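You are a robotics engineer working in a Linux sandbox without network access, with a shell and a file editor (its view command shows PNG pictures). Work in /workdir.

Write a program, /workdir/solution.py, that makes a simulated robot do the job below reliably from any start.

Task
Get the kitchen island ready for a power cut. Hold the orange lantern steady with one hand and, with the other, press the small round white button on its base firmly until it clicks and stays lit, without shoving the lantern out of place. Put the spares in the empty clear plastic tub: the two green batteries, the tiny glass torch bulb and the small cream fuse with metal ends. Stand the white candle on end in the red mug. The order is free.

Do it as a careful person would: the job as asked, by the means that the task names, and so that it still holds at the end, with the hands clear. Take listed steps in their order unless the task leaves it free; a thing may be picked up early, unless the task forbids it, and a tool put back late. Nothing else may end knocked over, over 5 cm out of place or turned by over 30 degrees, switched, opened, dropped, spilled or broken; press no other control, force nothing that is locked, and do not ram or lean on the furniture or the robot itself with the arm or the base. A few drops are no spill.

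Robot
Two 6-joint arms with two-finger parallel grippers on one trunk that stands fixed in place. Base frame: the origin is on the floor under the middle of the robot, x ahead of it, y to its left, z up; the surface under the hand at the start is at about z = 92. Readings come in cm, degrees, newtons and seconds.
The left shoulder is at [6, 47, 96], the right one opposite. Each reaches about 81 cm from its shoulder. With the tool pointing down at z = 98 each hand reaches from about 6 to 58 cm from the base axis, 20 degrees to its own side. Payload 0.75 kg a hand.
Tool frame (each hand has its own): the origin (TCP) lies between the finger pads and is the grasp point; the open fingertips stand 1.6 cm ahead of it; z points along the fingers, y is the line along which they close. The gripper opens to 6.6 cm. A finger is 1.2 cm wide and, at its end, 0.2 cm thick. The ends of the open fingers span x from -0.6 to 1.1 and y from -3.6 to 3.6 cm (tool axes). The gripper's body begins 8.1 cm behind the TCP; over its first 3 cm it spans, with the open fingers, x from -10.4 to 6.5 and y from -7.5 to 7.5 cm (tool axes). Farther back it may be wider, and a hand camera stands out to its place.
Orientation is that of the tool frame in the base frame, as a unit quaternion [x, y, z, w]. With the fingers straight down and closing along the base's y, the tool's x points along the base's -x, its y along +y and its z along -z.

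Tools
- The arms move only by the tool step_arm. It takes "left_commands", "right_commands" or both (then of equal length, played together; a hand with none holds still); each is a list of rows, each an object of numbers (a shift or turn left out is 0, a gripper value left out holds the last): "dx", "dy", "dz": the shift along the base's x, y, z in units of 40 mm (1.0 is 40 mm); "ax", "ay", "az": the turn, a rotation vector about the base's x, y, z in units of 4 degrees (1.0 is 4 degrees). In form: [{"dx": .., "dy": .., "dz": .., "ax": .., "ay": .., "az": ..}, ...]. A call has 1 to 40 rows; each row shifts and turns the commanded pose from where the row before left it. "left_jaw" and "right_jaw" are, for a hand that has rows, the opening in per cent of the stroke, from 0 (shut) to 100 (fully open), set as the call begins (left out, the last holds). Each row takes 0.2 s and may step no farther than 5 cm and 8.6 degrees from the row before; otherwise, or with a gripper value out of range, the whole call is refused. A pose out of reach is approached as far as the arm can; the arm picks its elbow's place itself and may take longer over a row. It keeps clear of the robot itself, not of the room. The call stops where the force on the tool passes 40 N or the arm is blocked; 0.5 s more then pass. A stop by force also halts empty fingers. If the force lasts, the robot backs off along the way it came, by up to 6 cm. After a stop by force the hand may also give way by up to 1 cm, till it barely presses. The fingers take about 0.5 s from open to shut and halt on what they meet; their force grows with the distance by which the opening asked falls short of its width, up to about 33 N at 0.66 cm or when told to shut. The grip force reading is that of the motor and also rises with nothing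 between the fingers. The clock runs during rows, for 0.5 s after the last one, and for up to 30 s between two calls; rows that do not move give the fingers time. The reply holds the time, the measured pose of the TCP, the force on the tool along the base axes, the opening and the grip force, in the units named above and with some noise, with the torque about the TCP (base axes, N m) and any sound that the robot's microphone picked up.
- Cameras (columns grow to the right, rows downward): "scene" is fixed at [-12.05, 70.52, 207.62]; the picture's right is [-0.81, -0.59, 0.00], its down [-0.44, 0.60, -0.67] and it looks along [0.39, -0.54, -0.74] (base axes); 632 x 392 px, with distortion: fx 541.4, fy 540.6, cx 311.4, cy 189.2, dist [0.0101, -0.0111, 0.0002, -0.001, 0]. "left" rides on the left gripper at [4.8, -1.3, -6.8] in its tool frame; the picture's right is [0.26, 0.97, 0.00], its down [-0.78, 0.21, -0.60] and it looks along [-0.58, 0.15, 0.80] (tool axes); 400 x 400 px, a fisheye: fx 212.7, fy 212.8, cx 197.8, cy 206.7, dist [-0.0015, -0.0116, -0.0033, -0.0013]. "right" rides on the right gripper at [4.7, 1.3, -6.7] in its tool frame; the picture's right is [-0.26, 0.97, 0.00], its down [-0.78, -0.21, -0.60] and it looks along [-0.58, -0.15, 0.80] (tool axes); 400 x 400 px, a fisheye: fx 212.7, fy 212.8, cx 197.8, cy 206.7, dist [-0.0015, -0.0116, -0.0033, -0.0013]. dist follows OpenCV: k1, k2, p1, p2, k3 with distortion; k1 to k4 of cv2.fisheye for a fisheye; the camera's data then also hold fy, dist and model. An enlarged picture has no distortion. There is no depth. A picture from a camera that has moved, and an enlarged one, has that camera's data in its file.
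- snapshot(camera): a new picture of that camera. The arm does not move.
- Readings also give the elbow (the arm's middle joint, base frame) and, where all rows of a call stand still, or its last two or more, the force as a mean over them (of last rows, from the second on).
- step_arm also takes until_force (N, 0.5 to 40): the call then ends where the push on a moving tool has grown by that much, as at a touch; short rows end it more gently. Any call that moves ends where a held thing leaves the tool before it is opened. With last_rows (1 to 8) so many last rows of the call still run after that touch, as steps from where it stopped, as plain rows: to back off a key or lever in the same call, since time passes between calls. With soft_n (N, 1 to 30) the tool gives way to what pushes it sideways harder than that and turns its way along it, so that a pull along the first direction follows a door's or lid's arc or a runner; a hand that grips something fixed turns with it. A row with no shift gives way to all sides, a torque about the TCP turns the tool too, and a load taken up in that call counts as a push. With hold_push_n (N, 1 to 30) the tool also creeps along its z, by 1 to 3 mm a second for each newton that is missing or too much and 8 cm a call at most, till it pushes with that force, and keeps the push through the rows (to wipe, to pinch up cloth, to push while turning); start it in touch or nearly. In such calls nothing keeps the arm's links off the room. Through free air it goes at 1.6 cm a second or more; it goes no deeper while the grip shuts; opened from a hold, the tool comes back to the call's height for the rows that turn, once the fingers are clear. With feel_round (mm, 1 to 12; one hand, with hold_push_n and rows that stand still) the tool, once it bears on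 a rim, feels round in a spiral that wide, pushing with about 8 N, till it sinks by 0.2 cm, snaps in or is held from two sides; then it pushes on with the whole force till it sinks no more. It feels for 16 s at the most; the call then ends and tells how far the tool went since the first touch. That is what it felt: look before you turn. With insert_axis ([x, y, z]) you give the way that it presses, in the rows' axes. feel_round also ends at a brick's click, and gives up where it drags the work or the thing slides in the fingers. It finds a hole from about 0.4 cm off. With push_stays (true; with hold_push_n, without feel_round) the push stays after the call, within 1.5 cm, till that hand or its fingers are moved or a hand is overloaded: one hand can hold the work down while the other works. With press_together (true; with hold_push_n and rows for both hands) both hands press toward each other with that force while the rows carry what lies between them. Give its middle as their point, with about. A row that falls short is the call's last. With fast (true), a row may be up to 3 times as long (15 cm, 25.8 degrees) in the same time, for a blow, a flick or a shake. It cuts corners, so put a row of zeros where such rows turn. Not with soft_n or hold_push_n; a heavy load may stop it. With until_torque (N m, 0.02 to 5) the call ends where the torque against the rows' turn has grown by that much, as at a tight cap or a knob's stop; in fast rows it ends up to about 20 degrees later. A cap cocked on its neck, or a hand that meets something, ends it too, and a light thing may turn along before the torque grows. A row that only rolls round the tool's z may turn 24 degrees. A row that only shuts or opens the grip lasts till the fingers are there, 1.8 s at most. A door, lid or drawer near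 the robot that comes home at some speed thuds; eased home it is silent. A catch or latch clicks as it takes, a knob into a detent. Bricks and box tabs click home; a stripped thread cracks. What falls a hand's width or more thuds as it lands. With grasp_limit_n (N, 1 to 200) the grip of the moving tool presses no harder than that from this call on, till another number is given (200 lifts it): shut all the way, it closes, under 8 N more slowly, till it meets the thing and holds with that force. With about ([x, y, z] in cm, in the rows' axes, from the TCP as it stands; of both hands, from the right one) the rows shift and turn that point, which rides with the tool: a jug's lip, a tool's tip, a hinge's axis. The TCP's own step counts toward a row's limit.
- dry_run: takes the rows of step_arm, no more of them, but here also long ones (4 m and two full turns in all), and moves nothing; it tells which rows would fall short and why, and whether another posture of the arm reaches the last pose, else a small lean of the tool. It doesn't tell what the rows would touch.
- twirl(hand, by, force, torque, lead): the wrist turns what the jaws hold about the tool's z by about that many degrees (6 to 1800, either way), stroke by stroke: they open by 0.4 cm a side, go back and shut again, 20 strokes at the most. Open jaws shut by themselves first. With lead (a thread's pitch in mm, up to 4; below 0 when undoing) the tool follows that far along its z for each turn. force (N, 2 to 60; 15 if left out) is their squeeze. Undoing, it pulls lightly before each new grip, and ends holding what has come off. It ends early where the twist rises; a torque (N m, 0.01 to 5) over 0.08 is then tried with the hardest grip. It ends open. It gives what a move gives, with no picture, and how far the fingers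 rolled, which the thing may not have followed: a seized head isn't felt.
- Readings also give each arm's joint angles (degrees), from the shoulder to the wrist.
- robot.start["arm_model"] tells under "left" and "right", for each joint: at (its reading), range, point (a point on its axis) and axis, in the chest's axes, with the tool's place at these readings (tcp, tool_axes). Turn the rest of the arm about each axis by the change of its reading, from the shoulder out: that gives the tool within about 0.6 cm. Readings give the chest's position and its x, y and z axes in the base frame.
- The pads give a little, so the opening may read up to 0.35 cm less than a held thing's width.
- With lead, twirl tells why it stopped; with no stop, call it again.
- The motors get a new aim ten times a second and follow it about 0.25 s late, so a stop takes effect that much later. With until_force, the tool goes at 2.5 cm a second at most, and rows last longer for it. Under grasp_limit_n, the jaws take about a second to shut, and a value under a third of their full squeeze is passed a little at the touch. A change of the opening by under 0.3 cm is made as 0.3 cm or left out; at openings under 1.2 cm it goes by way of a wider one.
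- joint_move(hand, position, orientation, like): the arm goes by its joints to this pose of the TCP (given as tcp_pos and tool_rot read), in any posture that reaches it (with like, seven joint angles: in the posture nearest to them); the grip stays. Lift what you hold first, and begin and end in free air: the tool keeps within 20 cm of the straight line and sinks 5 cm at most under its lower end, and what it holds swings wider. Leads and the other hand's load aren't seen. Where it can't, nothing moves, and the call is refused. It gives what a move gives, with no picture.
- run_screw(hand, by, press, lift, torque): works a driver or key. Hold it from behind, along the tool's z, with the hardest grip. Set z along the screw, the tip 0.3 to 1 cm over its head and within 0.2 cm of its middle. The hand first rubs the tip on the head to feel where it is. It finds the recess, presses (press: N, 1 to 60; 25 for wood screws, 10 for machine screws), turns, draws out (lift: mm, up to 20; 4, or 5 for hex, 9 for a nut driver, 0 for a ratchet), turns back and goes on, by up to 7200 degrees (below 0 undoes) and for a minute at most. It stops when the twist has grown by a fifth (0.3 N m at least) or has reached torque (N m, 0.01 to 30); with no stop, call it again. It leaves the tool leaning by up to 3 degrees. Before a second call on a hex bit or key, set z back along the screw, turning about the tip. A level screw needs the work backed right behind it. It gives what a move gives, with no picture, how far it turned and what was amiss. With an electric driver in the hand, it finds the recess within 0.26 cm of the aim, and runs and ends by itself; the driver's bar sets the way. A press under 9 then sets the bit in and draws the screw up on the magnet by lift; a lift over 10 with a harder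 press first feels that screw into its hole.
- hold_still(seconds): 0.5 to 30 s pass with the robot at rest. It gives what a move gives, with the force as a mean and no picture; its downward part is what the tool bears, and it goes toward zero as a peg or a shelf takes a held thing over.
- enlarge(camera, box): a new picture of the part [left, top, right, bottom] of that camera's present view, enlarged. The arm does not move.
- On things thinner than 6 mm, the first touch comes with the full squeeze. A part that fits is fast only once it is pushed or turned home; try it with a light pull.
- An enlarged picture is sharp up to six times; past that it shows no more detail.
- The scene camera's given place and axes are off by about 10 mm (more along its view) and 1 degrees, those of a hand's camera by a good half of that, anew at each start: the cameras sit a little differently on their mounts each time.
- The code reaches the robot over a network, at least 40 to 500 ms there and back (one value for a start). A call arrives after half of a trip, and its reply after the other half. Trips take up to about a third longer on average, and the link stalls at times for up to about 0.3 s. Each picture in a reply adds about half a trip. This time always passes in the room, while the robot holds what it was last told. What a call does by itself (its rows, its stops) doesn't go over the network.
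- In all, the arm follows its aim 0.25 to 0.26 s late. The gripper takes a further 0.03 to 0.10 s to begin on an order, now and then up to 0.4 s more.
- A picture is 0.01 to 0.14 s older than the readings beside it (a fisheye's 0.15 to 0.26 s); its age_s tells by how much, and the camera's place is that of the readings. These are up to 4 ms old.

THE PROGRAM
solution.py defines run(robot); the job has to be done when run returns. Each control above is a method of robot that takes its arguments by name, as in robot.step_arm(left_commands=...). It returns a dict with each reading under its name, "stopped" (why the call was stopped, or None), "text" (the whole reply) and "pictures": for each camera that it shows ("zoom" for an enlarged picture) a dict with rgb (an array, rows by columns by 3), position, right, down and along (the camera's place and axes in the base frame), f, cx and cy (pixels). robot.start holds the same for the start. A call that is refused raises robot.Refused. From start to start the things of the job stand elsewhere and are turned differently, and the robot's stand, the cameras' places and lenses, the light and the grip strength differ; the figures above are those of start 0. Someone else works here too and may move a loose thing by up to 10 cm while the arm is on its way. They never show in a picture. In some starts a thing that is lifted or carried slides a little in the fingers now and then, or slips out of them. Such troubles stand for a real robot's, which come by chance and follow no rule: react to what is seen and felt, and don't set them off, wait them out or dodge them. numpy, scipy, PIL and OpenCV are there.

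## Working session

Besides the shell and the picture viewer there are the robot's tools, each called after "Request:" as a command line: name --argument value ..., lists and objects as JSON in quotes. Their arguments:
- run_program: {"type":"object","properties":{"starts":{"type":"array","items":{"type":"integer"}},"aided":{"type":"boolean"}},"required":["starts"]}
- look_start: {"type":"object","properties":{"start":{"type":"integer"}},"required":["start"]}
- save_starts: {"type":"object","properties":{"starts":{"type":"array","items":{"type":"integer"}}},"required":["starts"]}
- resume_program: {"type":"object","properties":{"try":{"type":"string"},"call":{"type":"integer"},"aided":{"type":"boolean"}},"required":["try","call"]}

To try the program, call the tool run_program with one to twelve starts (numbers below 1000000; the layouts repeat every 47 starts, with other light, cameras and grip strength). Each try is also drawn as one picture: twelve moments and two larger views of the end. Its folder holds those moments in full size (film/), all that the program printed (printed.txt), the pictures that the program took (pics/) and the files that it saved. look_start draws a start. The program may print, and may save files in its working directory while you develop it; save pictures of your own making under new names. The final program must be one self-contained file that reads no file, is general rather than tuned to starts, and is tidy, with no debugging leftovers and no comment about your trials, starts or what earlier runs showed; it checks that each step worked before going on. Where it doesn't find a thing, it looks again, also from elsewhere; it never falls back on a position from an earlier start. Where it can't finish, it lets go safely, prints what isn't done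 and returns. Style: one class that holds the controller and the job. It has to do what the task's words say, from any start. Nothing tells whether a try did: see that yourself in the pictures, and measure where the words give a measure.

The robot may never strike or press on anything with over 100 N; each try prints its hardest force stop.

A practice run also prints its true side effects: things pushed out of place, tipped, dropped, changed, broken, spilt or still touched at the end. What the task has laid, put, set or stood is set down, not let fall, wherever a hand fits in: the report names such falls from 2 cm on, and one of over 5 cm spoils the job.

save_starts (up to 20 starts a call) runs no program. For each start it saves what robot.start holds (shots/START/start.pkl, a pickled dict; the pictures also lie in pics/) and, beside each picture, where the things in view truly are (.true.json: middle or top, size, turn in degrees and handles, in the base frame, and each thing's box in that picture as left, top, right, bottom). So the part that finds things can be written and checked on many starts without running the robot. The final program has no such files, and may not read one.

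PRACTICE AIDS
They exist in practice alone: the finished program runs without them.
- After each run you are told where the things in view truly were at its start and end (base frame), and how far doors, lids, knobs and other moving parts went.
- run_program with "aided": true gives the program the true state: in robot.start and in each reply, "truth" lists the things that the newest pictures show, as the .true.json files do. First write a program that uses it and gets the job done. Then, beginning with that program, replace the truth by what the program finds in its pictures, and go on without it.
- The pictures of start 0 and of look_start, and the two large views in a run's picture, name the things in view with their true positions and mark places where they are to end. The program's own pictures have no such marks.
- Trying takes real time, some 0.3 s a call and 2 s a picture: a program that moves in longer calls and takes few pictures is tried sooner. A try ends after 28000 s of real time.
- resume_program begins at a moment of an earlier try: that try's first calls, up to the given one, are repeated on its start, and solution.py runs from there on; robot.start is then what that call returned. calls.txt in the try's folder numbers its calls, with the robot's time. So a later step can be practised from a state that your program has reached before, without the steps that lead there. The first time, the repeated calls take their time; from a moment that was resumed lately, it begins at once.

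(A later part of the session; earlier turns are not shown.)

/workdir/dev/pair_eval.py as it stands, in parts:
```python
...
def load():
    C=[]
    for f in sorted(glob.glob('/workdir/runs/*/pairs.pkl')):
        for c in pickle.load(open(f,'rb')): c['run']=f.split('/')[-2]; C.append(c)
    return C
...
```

```bash
cd /workdir; cat dev/lantern_only.py dev/exp_crank.py dev/harness.py; cat dev/trace_job.py; ls runs/041_start320 runs/041_start320/film; cat runs/041_start320/printed.txt | tail -5
```

```text
import sys,shutil; sys.path.insert(0,'/workdir/dev')
import trace_job, harness
def go(r):
    j=trace_job.Traced(r)
    j.attempt(j.survey,tries=3)
    print(j.attempt(j.light_lantern), j.attempt(j.restore_lantern,tries=12), j.attempt(j.unload))
def run(robot):
    shutil.copy('/workdir/dev/job.py','job.py')
    harness.main(robot, go)
"""Practice only: charges the lantern by its crank, to see whether the usual press latches."""
import sys,shutil; sys.path.insert(0,'/workdir/dev')
import trace_job, harness, job
from job import *
class T(trace_job.Traced):
    def watch(s,tag):
        r=s.call('snapshot',camera='scene'); v=make_view(r['pictures']['scene']); L=[t for t in s.raw if 'wind-up' in t['name']][0]; cen=np.array(L['centre']); d=unit((v.position-cen)*[1,1,0])
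        p=project(v,np.array([cen+4*d+[0,0,z] for z in np.arange(-2,4,.5)])); s.say('WATCH',tag,'glow',sample(v.rgb,p).min(1).max().round(),[(t['name'][8:],t['now']) for t in s.raw if t['name'] in('lantern crank','lantern switch')])
    def exp(s):
        L=s.see_lantern(); full=L.centre[1]>-8
        angles=np.r_[np.arange(0,721,15)] if full else np.r_[np.arange(0,91,15),np.arange(75,-1,-15)]
        n=3000; R=about(2,L.yaw); tools=R@about(1,s.random.uniform(30,70,n))@about(2,s.random.uniform(-40,40,n))@DOWN@about(2,180*s.random.integers(0,2,n))
        tools=about(2,s.random.uniform(-45,45,n))@tools
        knob=lambda a: on(L,[9.9,5.2*np.sin(np.radians(a)),7.8-5.2*np.cos(np.radians(a))])
        opts=[]
        for arm in s.arms:
            best=15*np.abs((R[:,0]@tools)[:,1]); solids=s.solids(arm,[L])+thing_solids(L)[:7]; ws=[]
            for a in (0,90,180,270) if full else (0,90):
                way,c=s.reach_costs(arm,knob(a)+tools@(np.array([0,0,.9])-TIP),tools,-5*tools[...,2]); best+=s.with_gaps(arm,way,c,solids,4.0,most=n); ws.append(way)
                best[np.abs(way[0]-ws[0][0]).max(1)>60]=np.inf
            i=best.argmin(); opts.append((best[i],arm,tools[i],ws[0][-1,i]))
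        c,arm,tool,q=min(opts,key=lambda o:o[0]); off=tool@(np.array([0,0,.9])-TIP); s.say('knob grasp',arm.name,c,tool[:,2],tool[:,1])
        if not np.isfinite(c): return
        s.set_jaw(arm,4.0); s.travel(arm,q); s.snap(arm); s.glide(arm,knob(0)+off,tool,0.2); s.set_jaw(arm,0,12); s.watch('gripped')
        for k in range(0,len(angles)-1,6):
            path=s.solve(arm,np.array([knob(a)+off for a in angles[k+1:k+7]]),np.array([tool]*6),np.sign(s.joints(arm)[4])); s.drive(arm,path,pace=1.0); s.watch('wound')
        s.set_jaw(arm,4.0); s.glide(arm,knob(0)+off-6*tool[:,2],tool,0.8); s.watch('let go')
    def withdraw(s,arm):
        if s.clicked: s.watch('before withdrawing')
        super().withdraw(arm)
        if s.clicked: s.watch('withdrawn')
def body(robot):
    s=T(robot); s.attempt(s.survey); s.attempt(s.exp,tries=1); s.attempt(s.light_lantern,tries=2); s.recover()
    for k in range(12): s.watch('later'); s.call('hold_still',seconds=min(3+3*k,30))
def run(robot):
    shutil.copy('/workdir/dev/job.py','job.py'); harness.main(robot,body)
"""Development only: records every call, and replays records."""
import pickle, sys, time, traceback, contextlib, numpy as np
np.set_printoptions(suppress=True,linewidth=200,precision=2)
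class Recorder:
    def __init__(s,robot): s._r=robot; s.start=robot.start; s.Refused=robot.Refused; s.log=[('start',{},robot.start)]; s.t=0
    def __getattr__(s,name):
        if name[0]=='_': raise AttributeError(name)
        def call(**k):
            try: r=getattr(s._r,name)(**k)
            except s.Refused as e: s.log.append((name,k,{'refused':str(e)})); print('   REFUSED',name,e); raise
            s.log.append((name,k,r)); s.t=r.get('time',s.t)
            if r.get('stopped'): print('   STOPPED',len(s.log)-1,r['stopped'])
            for a in r:
                if 'sound' in a or 'hear' in a: print('   SOUND',len(s.log)-1,a,r[a])
            return r
        return call
class End(BaseException): pass
class Replay:
    class Refused(Exception): pass
    def __init__(s,run,stop=None): s.log=pickle.load(open(run+'/log.pkl','rb')); s.start=s.log[0][2]; s.n=0; s.stop=stop or len(s.log)
    def __getattr__(s,name):
        if name[0]=='_': raise AttributeError(name)
        def call(**k):
            s.n+=1
            if s.n>=min(s.stop,len(s.log)): raise End('end')
            n,kk,r=s.log[s.n]
            if n!=name: raise End(f'diverged at {s.n}: {name} vs {n}')
            if 'refused' in r: raise s.Refused(r['refused'])
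            return r
        return call
def main(robot,body):
    rec=Recorder(robot); t0=time.time()
    with open('log.txt','w',buffering=1) as f, contextlib.redirect_stdout(f):
        try: body(rec)
        except End as e: print('ABORTED',e); err='aborted'
        except Exception: traceback.print_exc(file=f); err=traceback.format_exc()[-300:]
        else: err=''
        print('real time',round(time.time()-t0),'cpu',round(time.process_time()))
    pickle.dump(rec.log,open('log.pkl','wb'))
    if err: print(err)
"""Development only: a job that logs what it does, beside the truth where there is one."""
import sys,time,pickle; sys.path.insert(0,'/workdir/dev')
import job
from job import *
import harness, aid
def name(x):
    if isinstance(x,SimpleNamespace): return getattr(x,'kind',None) or getattr(x,'name','*')
    return x if isinstance(x,(str,int,float)) else '.'
def brief(t): return f'{t.kind}({t.centre[0]:.1f},{t.centre[1]:.1f},{t.centre[2]-TOP:.1f},{t.yaw:.0f})'
class Traced(PowerCutJob):
    depth=0; truth=[]; raw=[]
    def say(s,*a): print(f'{len(s.robot.log)-1:4d} {s.robot.t:6.0f}s'+' '*s.depth,*a)
    def call(s,control,**k):
        if s.robot.t>1500: raise harness.End('time cap')
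        r=super().call(control,**k)
        if r.get('truth') and r.get('pictures'): s.raw=r['truth']; s.truth=aid.from_truth(r['truth'])
        return r
    def force(s,arm): return np.array(s.reply.get(arm.name+'_mean force',s.reply[arm.name+'_ft_force']))
    def true(s,thing):
        T=[t for t in s.truth if t.kind==thing.kind.split()[-1]]
        if not T: return '-'
        t=min(T,key=lambda t:length(t.centre-thing.centre)); d=thing.centre-t.centre
        return f'err({d[0]:.1f},{d[1]:.1f},{wrap(thing.yaw-t.yaw):.0f}) z{t.z-TOP:.1f} t{t.tilt}'
    def confirm(s,thing,views,**k):
        b=brief(thing)
        try: super().confirm(thing,views,**k)
        finally: s.say('confirm',b,'->',brief(thing),f'{s.score:.2f}','reg' if getattr(views[0],'points',None) is not None else 'UNREG',s.true(thing))
    def take_stock(s,views):
        super().take_stock(views); s.truth=aid.from_truth(s.robot.start.get('truth',[]))
        s.say('stock',len(views),'views; edge',s.edge,'scene',s.scene_error)
        for t in s.things: s.say('  ',brief(t),f'{t.score:.2f}',s.true(t))
        for v in views: v.cues={}
        pickle.dump(dict(views=views,edge=s.edge,things=s.things),open('survey.pkl','wb'))
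    def set_jaw(s,arm,opening,*a):
        w=super().set_jaw(arm,opening,*a); p,R=s.pose(arm); s.say('jaw',arm.name,opening,'->',w,'F',s.reply[arm.name+'_finger_force'],'tip',p+R@TIP-TOP*UP,'z',R[:,2],'q',s.joints(arm).round(0)); return w
    def detect(s,kind,*a,**k):
        t=super().detect(kind,*a,**k)
        if s.depth>2 or s.robot.t>70: s.say('detect',kind,t and (brief(t),round(t.score,2),s.true(t)))
        return t
    def plan_place(s,arm,thing,grasp,target,**k):
        p=super().plan_place(arm,thing,grasp,target,**k)
        s.say('plan',arm.name,len(grasp.cost),'grasps ->',name(target),p and f'{p.cost:.1f} at {p.origin-TOP*UP} z {p.tool[:,2]} roll {p.grasp.tool[2,1]:.2f}'); return p
    def lower(s,arm,tcp,*a,**k):
        h=super().lower(arm,tcp,*a,**k); s.say('lowered',s.pose(arm)[0]-tcp,'width',s.width(arm)); return h
def wrapped(m):
    f=getattr(Traced,m)
    def g(s,*a,**k):
        s.say(m,*[name(x) for x in a]); s.depth+=1
        try: return f(s,*a,**k)
        finally: s.depth-=1
    setattr(Traced,m,g)
for m in 'deliver pick put take take_handle release find_wick check_delivery unload recover stroke light_lantern restore_lantern press hold'.split():
    if hasattr(Traced,m): wrapped(m)
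_settle=job.settle
def settle(*a,**k):
    t=_settle(*a,**k)
    if sys._getframe(1).f_code.co_name=='confirm': Traced.score=t.score
    return t
job.settle=settle
_w=job.wick_contrast
def wick(*a): c=_w(*a); print('      wick',round(float(c),3)); return c
job.wick_contrast=wick
def after(m,text):
    f=getattr(Traced,m)
    def g(s,*a,**k):
        r=f(s,*a,**k); t=text(s,r,*a)
        if t: s.say(m,t)
        return r
    setattr(Traced,m,g)
def lantern_truth(s):
    if 'truth' not in s.robot.start: return ''
    s.call('snapshot',camera='scene')
    return str([(t['centre'],t.get('yaw'),t.get('tilt')) for t in s.raw if 'wind-up' in t['name']]+[t['now'] for t in s.raw if 'switch' in t['name']])
after('pressing_pose',lambda s,r,L:brief(L)+' -> '+brief(r))
after('plan_press',lambda s,r,L,*a:None if a else r and f'{r.presser.name} {r.cost:.1f} push {heading(L.yaw+90)@r.tool} q {r.posture.round(0)} hold z {r.grasp.tool[:,2]} q {r.grasp.way[0].round(0)}' or 'none')
after('plan_stroke',lambda s,r,arm,L,sh,*a:not a and r and f'{arm.name} {r.last}/{len(sh.yaws)-1} lift {sh.lift} cost {r.cost:.1f} y_z {r.grasp.tool[2,1]:.2f}')
after('find_button',lambda s,r,arm,L,tool:f'{(r[0]+touch_points(tool,r[1])-on(L,BUTTON))@about(2,L.yaw)} '+lantern_truth(s))
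after('let_go_of_handle',lambda s,r,arm:lantern_truth(s))
after('bear',lambda s,r,arm,f,q:f'{f} moved {s.pose(arm)[0]-s.pose(arm,q)[0]} F {s.force(arm)} '+lantern_truth(s))
_pb=Traced.push_button
def push_button(s,arm,tcp,inward):
    R=about(2,bearing(inward)-90)
    def shift_aim(a,aim):
        r=PowerCutJob.shift_aim(s,a,aim); s.say('  push',(s.pose(a)[0]-tcp)@R,'F',(s.force(a)@R).round(0),'heard',r.get('heard'),lantern_truth(s) if s.clicked or r.get('heard') else ''); return r
    s.shift_aim=shift_aim
    try: _pb(s,arm,tcp,inward)
    finally: del s.shift_aim
Traced.push_button=push_button
_sl=Traced.let_go_of_handle
def let_go_of_handle(s,arm): s.say('before set down',lantern_truth(s),s.width(arm)); _sl(s,arm)
Traced.let_go_of_handle=let_go_of_handle
after('see_lantern',lambda s,r:brief(r)+f' {r.score:.2f} '+s.true(r))
after('take_handle',lambda s,r,*a:'seen '+brief(r)+f' {r.score:.2f} '+lantern_truth(s))
def report(s,trouble):
    import traceback
    s.say('SETBACK',trouble)
    if not isinstance(trouble,(Setback,s.robot.Refused)): traceback.print_exc(file=sys.stdout)
Traced.report=report
after('shows_inside',lambda s,r,t,c,v:f'{brief(t)} {r} '+s.true(t))
after('route',lambda s,r,arm,*a:'NONE' if r is None else len(r)>2 and f'{len(r)} legs')
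_cs=job.candle_shift
def candle_shift(*a): c=_cs(*a); print('      candle shift',c.round(1)); return c
job.candle_shift=candle_shift
runs/041_start320:
calls.txt
film
film.png
job.py
log.pkl
log.txt
pics
printed.txt
solution.py
survey.pkl

runs/041_start320/film:
00_0s.png
01_87s.png
02_130s.png
03_240s.png
04_393s.png
05_472s.png
06_508s.png
07_540s.png
08_579s.png
09_618s.png
10_634s.png
11_647s.png
```

```bash
cd /workdir; python3 - <<'E'
import pickle
log=pickle.load(open('runs/041_start320/log.pkl','rb'))
for t in log[0][2]['truth']:
    if 'lantern' in t['name']: print(t)
last=[r for m,k,r in log if r.get('truth')][-1]
for t in last['truth']:
    if 'lantern' in t['name']: print(t)
for i,(m,k,r) in enumerate(log):
    if r.get('heard'): print(i,r['text'][-400:])
E
grep -n -A22 "find_button" runs/041_start320/log.txt | cut -c1-170; tail -3 runs/041_start320/calls.txt
```

```text
{'name': 'wind-up lantern', 'centre': [53.4, -26.7, 105.4], 'size': [12.0, 12.0, 26.8], 'yaw': 3.0, 'tilt': 0, 'foot_top_z': [92.0, 118.8], 'handles': [[53.4, -26.7, 118.2]]}
{'name': 'lantern switch', 'centre': [53.8, -33.0, 96.5], 'handles': [[53.8, -33.4, 96.5]], 'moves': 'slides', 'axis': [-0.06, 1.0, 0.0], 'now': -0.0, 'shut_open': [0.0, 0.4]}
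{'name': 'wind-up lantern', 'centre': [53.5, -26.6, 105.4], 'size': [12.0, 12.0, 26.8], 'yaw': 3.0, 'tilt': 0, 'foot_top_z': [92.0, 118.8], 'handles': [[53.5, -26.6, 118.2]]}
{'name': 'lantern switch', 'centre': [53.8, -33.0, 96.5], 'handles': [[53.8, -33.3, 96.5]], 'moves': 'slides', 'axis': [-0.04, 1.0, 0.0], 'now': -0.0, 'shut_open': [0.0, 0.4]}
281 ean force: [-4.51, -0.59, 13.21]
right_ft_torque: [0.06, -0.11, 0.02]
right_width: 0.49
right_finger_force: 22.8
right_joint angles: [32.0, -8.0, 0.0, 96.0, -17.6, 36.5, 20.4]
right_elbow: [7.49, -46.1, 126.51]
left joints allow a turn about the tool's z of: [300.0, -50.0]
chest position: [-0.03, 0.04, 96.0]
chest axes: [[1.0, 0.0, 0.0004], [0.0, 1.0, -0.0002], [-0.0004, 0.0002, 1.0]]
heard: click
222: 276    526s  find_button [-0.11 -0.32 -0.03] [([50.6, -23.4, 105.4], -161.0, 0), -0.0]
223- 279    531s    push [-0.08 -0.34  0.  ] F [  5. -18.   8.] heard None 
224- 280    533s    push [-0.08 -0.19 -0.03] F [  5. -19.   8.] heard None 
225-   SOUND 281 heard click
226- 282    534s    push [-0.09  0.05 -0.  ] F [  5. -21.   8.] heard click [([50.6, -23.4, 105.4], -161.0, 0), 0.34]
227- 284    536s    push [-0.14  0.2   0.05] F [  5. -24.  10.] heard None [([50.7, -23.5, 105.4], -161.0, 0), 0.4]
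228- 286    538s    push [-0.17  0.36  0.06] F [  4. -25.  10.] heard None [([50.8, -23.6, 105.4], -161.0, 0), 0.4]
229- 288    540s    push [-0.19  0.39  0.06] F [  6. -24.  10.] heard None [([50.8, -23.6, 105.4], -161.0, 0), 0.4]
230- 291    545s  before set down [([50.8, -23.6, 105.4], -161.0, 0), -0.0] 0.46
231- 293    547s  bear [0. 0. 0.] moved [ 0.   -0.    0.02] F [4.46 5.38 2.04] [([50.8, -23.6, 105.4], -161.0, 0), -0.0]
232- 293    547s  release right 3.8
233- 294    549s   jaw right 3.8 -> 3.76 F 0.1 tip [ 50.09 -24.77  23.67] z [ 0.8   0.26 -0.54] q [ 32.  -8.  96. -21.  37.  24.]
234- 297    552s  let_go_of_handle [([50.8, -23.6, 105.4], -161.0, 0), -0.0]
235- 297    552s recover
236- 301    565s restore_lantern
237- 302    565s  detect lantern ('lantern(50.9,-24.4,0.0,-163)', 0.69, 'err(0.1,-0.8,-2) z13.4 t0')
238- 302    565s  see_lantern lantern(50.8,-24.4,0.0,-164) 0.71 err(0.0,-0.8,-3) z13.4 t0
239- 302    565s  plan_stroke right 12/28 lift 0 cost 0.6 y_z -0.08
240- 302    565s  stroke lantern * *
241- 302    565s   take_handle right lantern *
242- 304    570s    detect lantern ('lantern(50.8,-24.4,0.0,-163)', 0.7, 'err(0.0,-0.8,-2) z13.4 t0')
243- 304    570s    see_lantern lantern(50.8,-24.4,0.0,-163) 0.71 err(-0.0,-0.8,-2) z13.4 t0
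244- 308    575s    jaw right 0 -> 0.97 F 22.9 tip [ 49.92 -24.64  25.52] z [ 0.88  0.23 -0.41] q [ 35. -10. 100. -38.  31.  37.]
344 644.9 s enlarge
345 647.1 s hold_still
346 647.2 s snapshot
```

View /workdir/runs/041_start320/film.png

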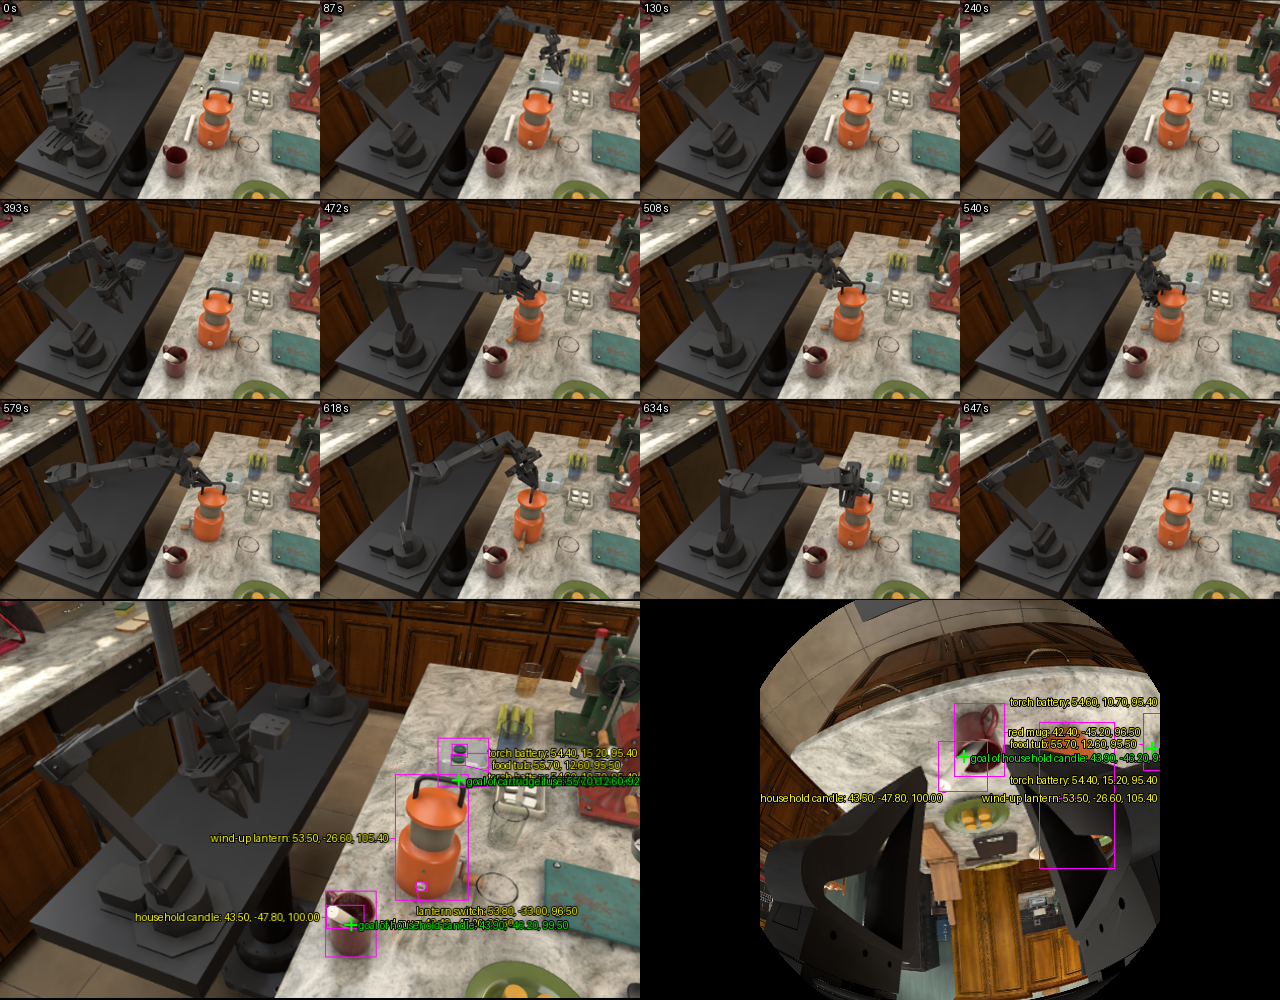

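```bash
cd /workdir; python3 - <<'E'
import pickle,numpy as np,cv2
log=pickle.load(open('runs/041_start320/log.pkl','rb'))
ims=[]
for i,(m,k,r) in enumerate(log):
    if m=='enlarge' and k['camera']=='scene' and i>180: print(i,k)
idx=[i for i,(m,k,r) in enumerate(log) if m=='enlarge' and k['camera']=='scene' and i>180]
E
grep -n "light_lantern" runs/041_start320/log.txt
```

```text
182 {'camera': 'scene', 'box': [130, 126, 559, 392]}
187 {'camera': 'scene', 'box': [198, 215, 484, 392]}
193 {'camera': 'scene', 'box': [130, 126, 559, 392]}
208 {'camera': 'scene', 'box': [128, 127, 556, 392]}
211 {'camera': 'scene', 'box': [229, 110, 627, 357]}
212 {'camera': 'scene', 'box': [229, 109, 627, 356]}
215 {'camera': 'scene', 'box': [229, 109, 627, 356]}
235 {'camera': 'scene', 'box': [221, 100, 611, 341]}
237 {'camera': 'scene', 'box': [222, 99, 610, 340]}
257 {'camera': 'scene', 'box': [223, 97, 610, 337]}
260 {'camera': 'scene', 'box': [223, 98, 611, 339]}
302 {'camera': 'scene', 'box': [212, 99, 602, 341]}
304 {'camera': 'scene', 'box': [223, 99, 612, 340]}
323 {'camera': 'scene', 'box': [224, 103, 616, 346]}
325 {'camera': 'scene', 'box': [223, 101, 613, 343]}
344 {'camera': 'scene', 'box': [234, 110, 631, 356]}
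176: 210    393s light_lantern
```

```bash
cd /workdir; python3 - <<'E'
import pickle,numpy as np,cv2
log=pickle.load(open('runs/041_start320/log.pkl','rb'))
ims=[]
for i in (211,344):
    im=log[i][2]['pictures']['zoom']['rgb']; h,w=im.shape[:2]; print(im.shape)
    ims.append(cv2.resize(im[60:330,w//2-100:w//2+100],None,fx=3,fy=3,interpolation=cv2.INTER_CUBIC))
cv2.imwrite('/tmp/a.png',np.hstack(ims)[...,::-1])
E
```

```text
(389, 632, 3)
(389, 632, 3)
```

View /tmp/a.png

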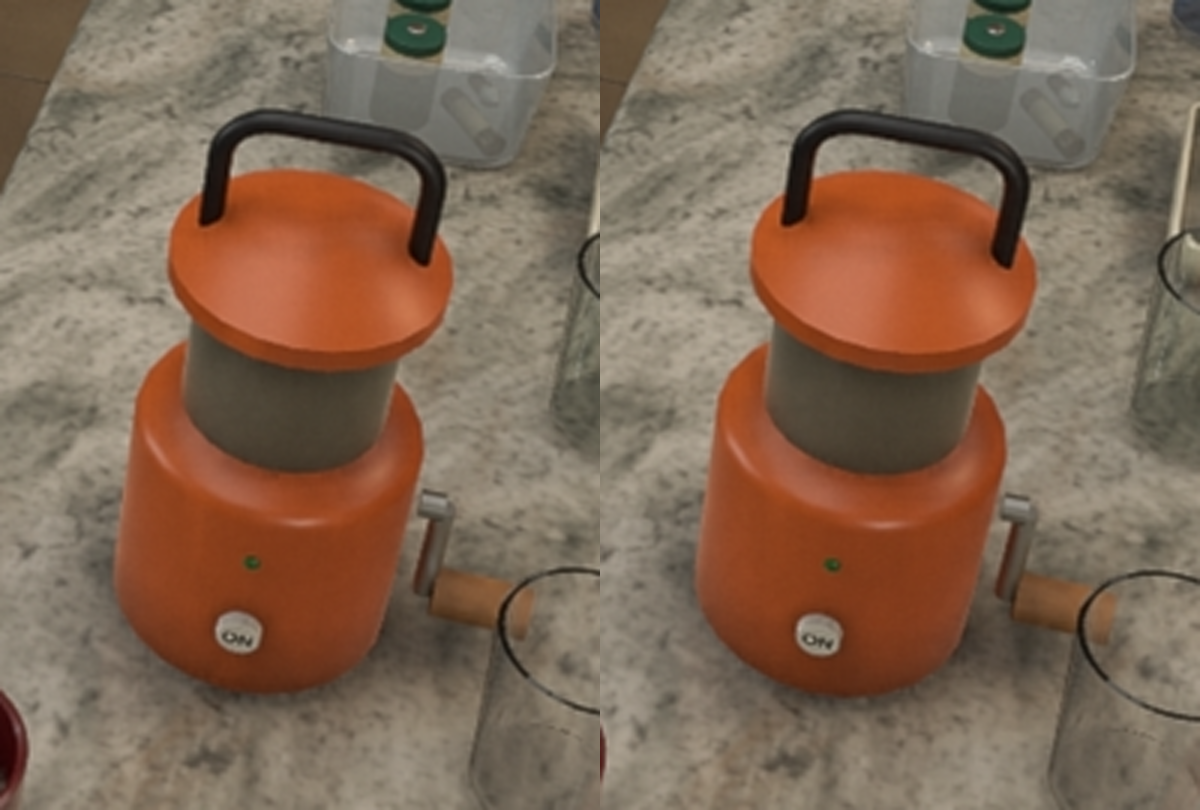

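```bash
cd /workdir; for r in runs/042_start105 runs/042_start122 runs/043_start105 runs/043_start122; do echo == $r; grep -E "WATCH|knob|SETBACK|SOUND|jaw" $r/log.txt | cut -c1-170 | head -14; done; python3 - <<'E'
import pickle
log=pickle.load(open('runs/041_start328/log.pkl','rb'))
prev=None
for i,(m,k,r) in enumerate(log):
    for t in r.get('truth') or []:
        if 'crank' in t['name']:
            if t['now']!=prev: print(i,t)
            prev=t['now']
E
```

```text
== runs/042_start105
  32     61s  jaw right 3.8 -> 3.8 F 0.1 tip [ 24.97 -46.65  25.64] z [ 0.33 -0.   -0.95] q [  2. -38.  99.  -0. 101.   2.]
  41     74s  jaw right 0 -> 0.99 F 31.5 tip [52.19 -4.75 23.93] z [0.95 0.3  0.08] q [  54.   18.   87. -117.   42.  122.]
  46     79s knob grasp inf [ 0.77 -0.43 -0.47] [ 0.45  0.89 -0.07]
  47     81s jaw left 4.0 -> 3.99 F 0.0 tip [25.59 47.39 26.17] z [ 0.34  0.   -0.94] q [  2. -37.  97.  -0. 100.   2.]
  52     94s jaw left 0 -> 3.43 F 5.3 tip [46.11 -5.53  1.97] z [ 0.77 -0.42 -0.48] q [-63.  37.  77.  74.  35. -93.]
  53     94s WATCH gripped glow 64.0 [('switch', -0.0), ('crank', 2.2)]
  55     96s WATCH wound glow 62.0 [('switch', -0.0), ('crank', -27.5)]
  57     96s WATCH wound glow 59.0 [('switch', -0.0), ('crank', -27.5)]
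  59     98s WATCH wound glow 60.0 [('switch', -0.0), ('crank', -25.2)]
  61     99s WATCH wound glow 58.0 [('switch', -0.0), ('crank', -25.1)]
  63    100s WATCH wound glow 60.0 [('switch', -0.0), ('crank', -24.9)]
  64    102s SETBACK the left arm was stopped: stopped in row 4 (left hand): the force on the tool passed its limit at 40 N (the readings are from after the stop) (hand o
== runs/042_start122
  33     73s  jaw right 3.8 -> 3.81 F 0.0 tip [ 25.76 -47.35  25.16] z [ 0.33 -0.   -0.95] q [ -1. -37.  99.   0.  99.  -2.]
  40     87s  jaw right 0 -> 0.96 F 33.1 tip [ 48.87 -11.02  25.68] z [ 0.95  0.05 -0.3 ] q [  57.   11.   80.  -70.   56. -100.]
  45     93s knob grasp inf [ 0.85 -0.17 -0.5 ] [0.48 0.65 0.6 ]
  46     96s jaw left 4.0 -> 4.0 F 0.0 tip [25.02 47.18 26.7 ] z [ 0.35 -0.   -0.94] q [  1. -38.  96.  -0. 102.  -1.]
  46     96s SETBACK the left arm has no clear way
== runs/043_start105
  31     59s knob grasp right 0.6873378714414116 [ 0.59  0.13 -0.79] [ 0.09 -0.99 -0.1 ]
  32     65s jaw right 4.0 -> 3.99 F 0.0 tip [ 25.01 -46.55  25.77] z [ 0.34 -0.   -0.94] q [  2. -39.  99.  -0. 100.   2.]
  38     78s jaw right 0 -> 2.18 F 11.5 tip [46.2  -5.39  1.79] z [ 0.6   0.13 -0.79] q [  55.   27.   82.  -35.   47. -110.]
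  39     78s WATCH gripped glow 64.0 [('switch', -0.0), ('crank', 1.8)]
  41     81s WATCH wound glow 78.0 [('switch', -0.0), ('crank', -2.9)]
  43     84s WATCH wound glow 71.0 [('switch', -0.0), ('crank', -2.5)]
   SOUND 44 heard click
  44     88s SETBACK the right arm was stopped: stopped in row 8 (right hand): the held thing left the tool; the commanded pose is now the measured one
  50    102s  jaw left 0 -> 0.0 F 23.7 tip [25.58 47.32 26.26] z [ 0.34  0.   -0.94] q [  2. -37.  97.  -0. 100.   2.]
  51    104s   jaw right 3.8 -> 3.8 F 0.1 tip [ 26.81 -47.01  26.6 ] z [ 0.34 -0.01 -0.94] q [  0. -35.  95.   0. 100.   0.]
  54    108s SETBACK the lantern does not show where it was
  60    121s  jaw left 0 -> 0.0 F 23.9 tip [25.57 47.34 26.32] z [ 0.34  0.   -0.94] q [  2. -37.  97.  -1. 100.   2.]
  63    127s SETBACK the lantern does not show where it was
  67    136s WATCH later glow 140.0 [('switch', 0.15)]
== runs/043_start122
  32     67s knob grasp right 0.26674967541059014 [ 0.58  0.1  -0.81] [ 0.07 -1.   -0.07]
  33     72s jaw right 4.0 -> 4.0 F 0.0 tip [ 25.72 -47.43  25.13] z [ 0.33 -0.01 -0.95] q [ -2. -37.  99.   0.  99.  -3.]
  38     86s jaw right 0 -> 2.18 F 9.7 tip [ 39.94 -11.25   1.71] z [ 0.59  0.1  -0.8 ] q [  58.   13.  102.  -38.   45. -102.]
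  39     86s WATCH gripped glow 61.0 [('switch', -0.0), ('crank', 1.2)]
  41     90s WATCH wound glow 55.0 [('switch', -0.0), ('crank', -1.7)]
  43     94s WATCH wound glow 55.0 [('switch', -0.0), ('crank', -0.7)]
  44     97s jaw right 4.0 -> 4.03 F 0.0 tip [ 39.85 -11.73   2.03] z [ 0.58  0.09 -0.81] q [  57.   12.  103.  -37.   46. -101.]
  47    101s WATCH let go glow 58.0 [('switch', -0.0), ('crank', -0.7)]
  55    120s  jaw left 0 -> 0.0 F 25.4 tip [25.07 47.14 26.69] z [ 0.35  0.   -0.94] q [ -0. -38.  96.   0. 101.  -1.]
  62    132s   jaw right 0 -> 0.96 F 32.8 tip [ 49.11 -12.11  25.59] z [ 0.97 -0.03 -0.26] q [ 58.  12.  79. -73.  60.  83.]
   SOUND 81 heard click
  93    177s  WATCH before withdrawing glow 56.0 [('switch', 0.31), ('crank', -0.6)]
  96    183s  WATCH withdrawn glow 54.0 [('switch', -0.0), ('crank', -0.6)]
 100    188s   jaw right 3.8 -> 3.77 F 0.0 tip [ 49.22 -12.17  25.82] z [ 0.97 -0.04 -0.23] q [ 58.  12.  79. -75.  61.  84.]
12 {'name': 'lantern crank', 'centre': [58.8, -2.0, 95.5], 'handles': [[59.3, -1.6, 94.6]], 'moves': 'turns', 'axis': [-0.74, -0.68, 0.0], 'pivot': [56.8, -3.9, 99.8], 'now': 0.0, 'shut_open': [0.0, 360.0]}
284 {'name': 'lantern crank', 'centre': [51.9, 7.9, 107.4], 'handles': [[52.3, 8.8, 107.0]], 'moves': 'turns', 'axis': [-0.91, -0.34, -0.23], 'pivot': [50.1, 3.4, 109.2], 'now': 0.4, 'shut_open': [0.0, 360.0]}
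285 {'name': 'lantern crank', 'centre': [63.4, 3.5, 107.2], 'handles': [[64.1, 4.0, 106.6]], 'moves': 'turns', 'axis': [-0.54, 0.45, 0.71], 'pivot': [59.8, 1.0, 110.0], 'now': 0.6, 'shut_open': [0.0, 360.0]}
286 {'name': 'lantern crank', 'centre': [44.2, -5.7, 95.1], 'handles': [[44.5, -5.3, 94.2]], 'moves': 'turns', 'axis': [-0.71, 0.36, 0.61], 'pivot': [43.1, -7.8, 99.7], 'now': -26.2, 'shut_open': [0.0, 360.0]}
288 {'name': 'lantern crank', 'centre': [45.4, -5.0, 94.7], 'handles': [[45.9, -4.4, 93.9]], 'moves': 'turns', 'axis': [-0.86, 0.22, 0.45], 'pivot': [43.6, -7.7, 98.7], 'now': -39.5, 'shut_open': [0.0, 360.0]}
292 {'name': 'lantern crank', 'centre': [45.5, -5.1, 94.8], 'handles': [[45.9, -4.6, 94.0]], 'moves': 'turns', 'axis': [-0.87, 0.25, 0.43], 'pivot': [43.5, -7.6, 98.8], 'now': -39.4, 'shut_open': [0.0, 360.0]}
294 {'name': 'lantern crank', 'centre': [45.4, -5.1, 94.8], 'handles': [[45.9, -4.6, 94.0]], 'moves': 'turns', 'axis': [-0.87, 0.25, 0.42], 'pivot': [43.4, -7.6, 98.8], 'now': -39.3, 'shut_open': [0.0, 360.0]}
295 {'name': 'lantern crank', 'centre': [58.9, -10.0, 104.6], 'handles': [[59.7, -9.7, 104.0]], 'moves': 'turns', 'axis': [-0.93, 0.37, -0.04], 'pivot': [55.2, -11.6, 107.7], 'now': -39.0, 'shut_open': [0.0, 360.0]}
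298 {'name': 'lantern crank', 'centre': [60.6, -17.2, 97.3], 'handles': [[61.4, -17.1, 96.7]], 'moves': 'turns', 'axis': [-0.78, 0.63, -0.03], 'pivot': [56.6, -17.4, 100.7], 'now': -38.9, 'shut_open': [0.0, 360.0]}
313 {'name': 'lantern crank', 'centre': [61.7, -18.8, 96.4], 'handles': [[62.5, -18.8, 95.7]], 'moves': 'turns', 'axis': [-0.74, 0.67, 0.0], 'pivot': [57.8, -18.9, 99.8], 'now': -38.8, 'shut_open': [0.0, 360.0]}
316 {'name': 'lantern crank', 'centre': [60.9, -9.4, 96.5], 'handles': [[61.4, -8.8, 95.8]], 'moves': 'turns', 'axis': [-0.99, -0.14, 0.0], 'pivot': [58.5, -12.5, 99.8], 'now': -38.6, 'shut_open': [0.0, 360.0]}
317 {'name': 'lantern crank', 'centre': [54.1, -3.8, 96.4], 'handles': [[54.0, -3.0, 95.7]], 'moves': 'turns', 'axis': [-0.59, -0.81, 0.0], 'pivot': [54.6, -7.7, 99.8], 'now': -38.5, 'shut_open': [0.0, 360.0]}
319 {'name': 'lantern crank', 'centre': [54.1, -3.8, 96.4], 'handles': [[54.0, -3.0, 95.7]], 'moves': 'turns', 'axis': [-0.59, -0.81, 0.0], 'pivot': [54.6, -7.7, 99.8], 'now': -38.4, 'shut_open': [0.0, 360.0]}
336 {'name': 'lantern crank', 'centre': [54.2, -3.6, 96.6], 'handles': [[54.1, -2.8, 95.9]], 'moves': 'turns', 'axis': [-0.6, -0.8, -0.01], 'pivot': [54.7, -7.5, 99.9], 'now': -38.3, 'shut_open': [0.0, 360.0]}
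338 {'name': 'lantern crank', 'centre': [49.5, -3.0, 96.4], 'handles': [[49.1, -2.3, 95.7]], 'moves': 'turns', 'axis': [-0.14, -0.99, 0.0], 'pivot': [51.8, -6.1, 99.8], 'now': -38.2, 'shut_open': [0.0, 360.0]}
339 {'name': 'lantern crank', 'centre': [43.0, -7.0, 96.4], 'handles': [[42.2, -6.9, 95.7]], 'moves': 'turns', 'axis': [0.61, -0.79, 0.0], 'pivot': [46.8, -7.6, 99.8], 'now': -38.0, 'shut_open': [0.0, 360.0]}
340 {'name': 'lantern crank', 'centre': [42.2, -8.8, 96.4], 'handles': [[41.3, -8.9, 95.7]], 'moves': 'turns', 'axis': [0.76, -0.65, 0.0], 'pivot': [46.0, -8.6, 99.8], 'now': -37.9, 'shut_open': [0.0, 360.0]}
360 {'name': 'lantern crank', 'centre': [42.2, -8.8, 96.4], 'handles': [[41.4, -8.8, 95.7]], 'moves': 'turns', 'axis': [0.76, -0.65, 0.0], 'pivot': [46.0, -8.6, 99.8], 'now': -37.8, 'shut_open': [0.0, 360.0]}
363 {'name': 'lantern crank', 'centre': [42.7, -16.5, 96.4], 'handles': [[42.2, -17.1, 95.7]], 'moves': 'turns', 'axis': [0.99, 0.15, 0.0], 'pivot': [45.1, -13.5, 99.8], 'now': -37.6, 'shut_open': [0.0, 360.0]}
364 {'name': 'lantern crank', 'centre': [48.0, -21.8, 96.4], 'handles': [[48.1, -22.6, 95.7]], 'moves': 'turns', 'axis': [0.59, 0.81, 0.0], 'pivot': [47.5, -18.0, 99.8], 'now': -37.5, 'shut_open': [0.0, 360.0]}
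366 {'name': 'lantern crank', 'centre': [48.0, -21.8, 96.4], 'handles': [[48.1, -22.6, 95.7]], 'moves': 'turns', 'axis': [0.58, 0.81, 0.0], 'pivot': [47.5, -18.0, 99.8], 'now': -37.4, 'shut_open': [0.0, 360.0]}
384 {'name': 'lantern crank', 'centre': [50.4, -22.2, 96.3], 'handles': [[50.7, -23.0, 95.6]], 'moves': 'turns', 'axis': [0.38, 0.92, 0.01], 'pivot': [49.1, -18.7, 99.8], 'now': -36.3, 'shut_open': [0.0, 360.0]}
386 {'name': 'lantern crank', 'centre': [50.4, -22.2, 96.3], 'handles': [[50.6, -23.0, 95.6]], 'moves': 'turns', 'axis': [0.39, 0.92, 0.01], 'pivot': [49.1, -18.7, 99.8], 'now': -36.2, 'shut_open': [0.0, 360.0]}
391 {'name': 'lantern crank', 'centre': [48.8, -21.7, 96.3], 'handles': [[48.8, -22.5, 95.6]], 'moves': 'turns', 'axis': [0.59, 0.81, 0.0], 'pivot': [48.4, -17.9, 99.8], 'now': -36.1, 'shut_open': [0.0, 360.0]}
409 {'name': 'lantern crank', 'centre': [48.6, -21.5, 96.3], 'handles': [[48.6, -22.3, 95.6]], 'moves': 'turns', 'axis': [0.61, 0.79, 0.0], 'pivot': [48.3, -17.8, 99.8], 'now': -35.9, 'shut_open': [0.0, 360.0]}
411 {'name': 'lantern crank', 'centre': [48.6, -21.5, 96.3], 'handles': [[48.6, -22.3, 95.6]], 'moves': 'turns', 'axis': [0.61, 0.79, 0.0], 'pivot': [48.3, -17.8, 99.8], 'now': -35.8, 'shut_open': [0.0, 360.0]}
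435 {'name': 'lantern crank', 'centre': [49.0, -21.7, 96.3], 'handles': [[49.1, -22.5, 95.6]], 'moves': 'turns', 'axis': [0.57, 0.82, 0.0], 'pivot': [48.5, -17.9, 99.8], 'now': -35.6, 'shut_open': [0.0, 360.0]}
459 {'name': 'lantern crank', 'centre': [52.5, -22.0, 96.2], 'handles': [[52.8, -22.7, 95.5]], 'moves': 'turns', 'axis': [0.29, 0.96, 0.01], 'pivot': [51.0, -18.6, 99.8], 'now': -33.7, 'shut_open': [0.0, 360.0]}
461 {'name': 'lantern crank', 'centre': [52.5, -22.0, 96.2], 'handles': [[52.8, -22.7, 95.5]], 'moves': 'turns', 'axis': [0.29, 0.96, 0.01], 'pivot': [51.0, -18.6, 99.8], 'now': -33.6, 'shut_open': [0.0, 360.0]}
462 {'name': 'lantern crank', 'centre': [52.5, -22.0, 96.2], 'handles': [[52.8, -22.7, 95.5]], 'moves': 'turns', 'axis': [0.29, 0.96, 0.01], 'pivot': [51.0, -18.6, 99.8], 'now': -33.5, 'shut_open': [0.0, 360.0]}
466 {'name': 'lantern crank', 'centre': [52.6, -21.8, 96.2], 'handles': [[52.9, -22.5, 95.5]], 'moves': 'turns', 'axis': [0.29, 0.96, 0.0], 'pivot': [51.2, -18.4, 99.8], 'now': -33.4, 'shut_open': [0.0, 360.0]}
483 {'name': 'lantern crank', 'centre': [54.4, -21.4, 96.2], 'handles': [[54.8, -22.0, 95.4]], 'moves': 'turns', 'axis': [0.1, 0.99, 0.0], 'pivot': [52.4, -18.4, 99.8], 'now': -32.5, 'shut_open': [0.0, 360.0]}
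488 {'name': 'lantern crank', 'centre': [49.8, -19.8, 96.1], 'handles': [[49.8, -20.5, 95.4]], 'moves': 'turns', 'axis': [0.61, 0.8, 0.0], 'pivot': [49.7, -16.1, 99.8], 'now': -32.4, 'shut_open': [0.0, 360.0]}
506 {'name': 'lantern crank', 'centre': [53.2, -20.2, 96.1], 'handles': [[53.4, -20.9, 95.4]], 'moves': 'turns', 'axis': [0.36, 0.93, 0.02], 'pivot': [52.0, -16.9, 99.8], 'now': -30.8, 'shut_open': [0.0, 360.0]}
508 {'name': 'lantern crank', 'centre': [53.2, -20.2, 96.1], 'handles': [[53.4, -20.9, 95.4]], 'moves': 'turns', 'axis': [0.36, 0.93, 0.02], 'pivot': [52.0, -16.9, 99.8], 'now': -30.7, 'shut_open': [0.0, 360.0]}
509 {'name': 'lantern crank', 'centre': [53.2, -20.2, 96.1], 'handles': [[53.4, -20.9, 95.3]], 'moves': 'turns', 'axis': [0.35, 0.94, 0.02], 'pivot': [52.0, -16.9, 99.8], 'now': -30.6, 'shut_open': [0.0, 360.0]}
515 {'name': 'lantern crank', 'centre': [53.2, -20.2, 96.0], 'handles': [[53.5, -20.9, 95.3]], 'moves': 'turns', 'axis': [0.35, 0.94, 0.02], 'pivot': [52.1, -16.9, 99.8], 'now': -30.5, 'shut_open': [0.0, 360.0]}
519 {'name': 'lantern crank', 'centre': [53.2, -20.2, 96.0], 'handles': [[53.5, -20.9, 95.3]], 'moves': 'turns', 'axis': [0.35, 0.94, 0.02], 'pivot': [52.1, -16.9, 99.8], 'now': -30.4, 'shut_open': [0.0, 360.0]}
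524 {'name': 'lantern crank', 'centre': [53.4, -20.0, 96.1], 'handles': [[53.6, -20.7, 95.3]], 'moves': 'turns', 'axis': [0.35, 0.94, 0.0], 'pivot': [52.3, -16.6, 99.8], 'now': -30.3, 'shut_open': [0.0, 360.0]}
543 {'name': 'lantern crank', 'centre': [55.7, -19.9, 96.1], 'handles': [[56.0, -20.5, 95.3]], 'moves': 'turns', 'axis': [0.14, 0.99, 0.01], 'pivot': [53.9, -16.9, 99.8], 'now': -29.3, 'shut_open': [0.0, 360.0]}
545 {'name': 'lantern crank', 'centre': [55.7, -19.9, 96.0], 'handles': [[56.0, -20.5, 95.3]], 'moves': 'turns', 'axis': [0.13, 0.99, 0.01], 'pivot': [53.9, -16.9, 99.8], 'now': -29.2, 'shut_open': [0.0, 360.0]}
548 {'name': 'lantern crank', 'centre': [49.5, -18.6, 96.0], 'handles': [[49.4, -19.3, 95.3]], 'moves': 'turns', 'axis': [0.66, 0.75, 0.0], 'pivot': [49.8, -15.1, 99.8], 'now': -29.1, 'shut_open': [0.0, 360.0]}
567 {'name': 'lantern crank', 'centre': [50.5, -19.1, 96.0], 'handles': [[50.5, -19.8, 95.3]], 'moves': 'turns', 'axis': [0.59, 0.81, 0.0], 'pivot': [50.5, -15.6, 99.8], 'now': -29.0, 'shut_open': [0.0, 360.0]}
570 {'name': 'lantern crank', 'centre': [48.4, -18.7, 96.1], 'handles': [[48.3, -19.4, 95.4]], 'moves': 'turns', 'axis': [0.74, 0.67, 0.0], 'pivot': [49.1, -15.2, 99.9], 'now': -28.9, 'shut_open': [0.0, 360.0]}
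589 {'name': 'lantern crank', 'centre': [50.6, -19.6, 96.0], 'handles': [[50.6, -20.3, 95.2]], 'moves': 'turns', 'axis': [0.57, 0.82, 0.01], 'pivot': [50.5, -16.2, 99.8], 'now': -27.9, 'shut_open': [0.0, 360.0]}
591 {'name': 'lantern crank', 'centre': [50.6, -19.6, 96.0], 'handles': [[50.6, -20.3, 95.2]], 'moves': 'turns', 'axis': [0.56, 0.83, 0.01], 'pivot': [50.5, -16.2, 99.8], 'now': -27.8, 'shut_open': [0.0, 360.0]}
593 {'name': 'lantern crank', 'centre': [50.7, -19.6, 96.0], 'handles': [[50.7, -20.3, 95.2]], 'moves': 'turns', 'axis': [0.56, 0.83, 0.01], 'pivot': [50.5, -16.2, 99.8], 'now': -27.7, 'shut_open': [0.0, 360.0]}
601 {'name': 'lantern crank', 'centre': [50.7, -19.6, 96.0], 'handles': [[50.7, -20.3, 95.2]], 'moves': 'turns', 'axis': [0.55, 0.83, 0.01], 'pivot': [50.5, -16.1, 99.8], 'now': -27.6, 'shut_open': [0.0, 360.0]}
605 {'name': 'lantern crank', 'centre': [50.7, -19.6, 96.0], 'handles': [[50.7, -20.3, 95.2]], 'moves': 'turns', 'axis': [0.55, 0.83, 0.01], 'pivot': [50.5, -16.1, 99.8], 'now': -27.5, 'shut_open': [0.0, 360.0]}
612 {'name': 'lantern crank', 'centre': [50.5, -19.6, 96.0], 'handles': [[50.5, -20.3, 95.2]], 'moves': 'turns', 'axis': [0.58, 0.82, 0.0], 'pivot': [50.5, -16.2, 99.8], 'now': -27.4, 'shut_open': [0.0, 360.0]}
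617 {'name': 'lantern crank', 'centre': [50.5, -19.6, 96.0], 'handles': [[50.5, -20.3, 95.2]], 'moves': 'turns', 'axis': [0.58, 0.81, 0.0], 'pivot': [50.5, -16.2, 99.8], 'now': -27.3, 'shut_open': [0.0, 360.0]}
642 {'name': 'lantern crank', 'centre': [46.5, -16.5, 95.9], 'handles': [[46.1, -17.1, 95.2]], 'moves': 'turns', 'axis': [0.9, 0.43, 0.0], 'pivot': [48.2, -13.5, 99.8], 'now': -27.1, 'shut_open': [0.0, 360.0]}
643 {'name': 'lantern crank', 'centre': [44.2, -11.3, 95.9], 'handles': [[43.6, -11.7, 95.2]], 'moves': 'turns', 'axis': [0.99, -0.12, 0.0], 'pivot': [47.3, -9.7, 99.8], 'now': -27.0, 'shut_open': [0.0, 360.0]}
663 {'name': 'lantern crank', 'centre': [44.2, -11.2, 95.9], 'handles': [[43.5, -11.5, 95.2]], 'moves': 'turns', 'axis': [0.99, -0.13, 0.0], 'pivot': [47.2, -9.6, 99.8], 'now': -26.9, 'shut_open': [0.0, 360.0]}
666 {'name': 'lantern crank', 'centre': [46.4, -3.4, 95.9], 'handles': [[45.7, -3.1, 95.2]], 'moves': 'turns', 'axis': [0.6, -0.8, 0.0], 'pivot': [49.6, -4.4, 99.8], 'now': -26.8, 'shut_open': [0.0, 360.0]}
667 {'name': 'lantern crank', 'centre': [50.8, 0.2, 95.9], 'handles': [[50.4, 0.8, 95.2]], 'moves': 'turns', 'axis': [0.01, -1.0, 0.0], 'pivot': [52.7, -2.6, 99.8], 'now': -26.7, 'shut_open': [0.0, 360.0]}
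671 {'name': 'lantern crank', 'centre': [50.8, 0.2, 95.9], 'handles': [[50.4, 0.8, 95.2]], 'moves': 'turns', 'axis': [0.01, -1.0, 0.0], 'pivot': [52.8, -2.5, 99.8], 'now': -26.6, 'shut_open': [0.0, 360.0]}
689 {'name': 'lantern crank', 'centre': [57.3, -0.4, 95.9], 'handles': [[57.5, 0.3, 95.2]], 'moves': 'turns', 'axis': [-0.72, -0.7, 0.0], 'pivot': [56.6, -3.7, 99.8], 'now': -26.4, 'shut_open': [0.0, 360.0]}
```

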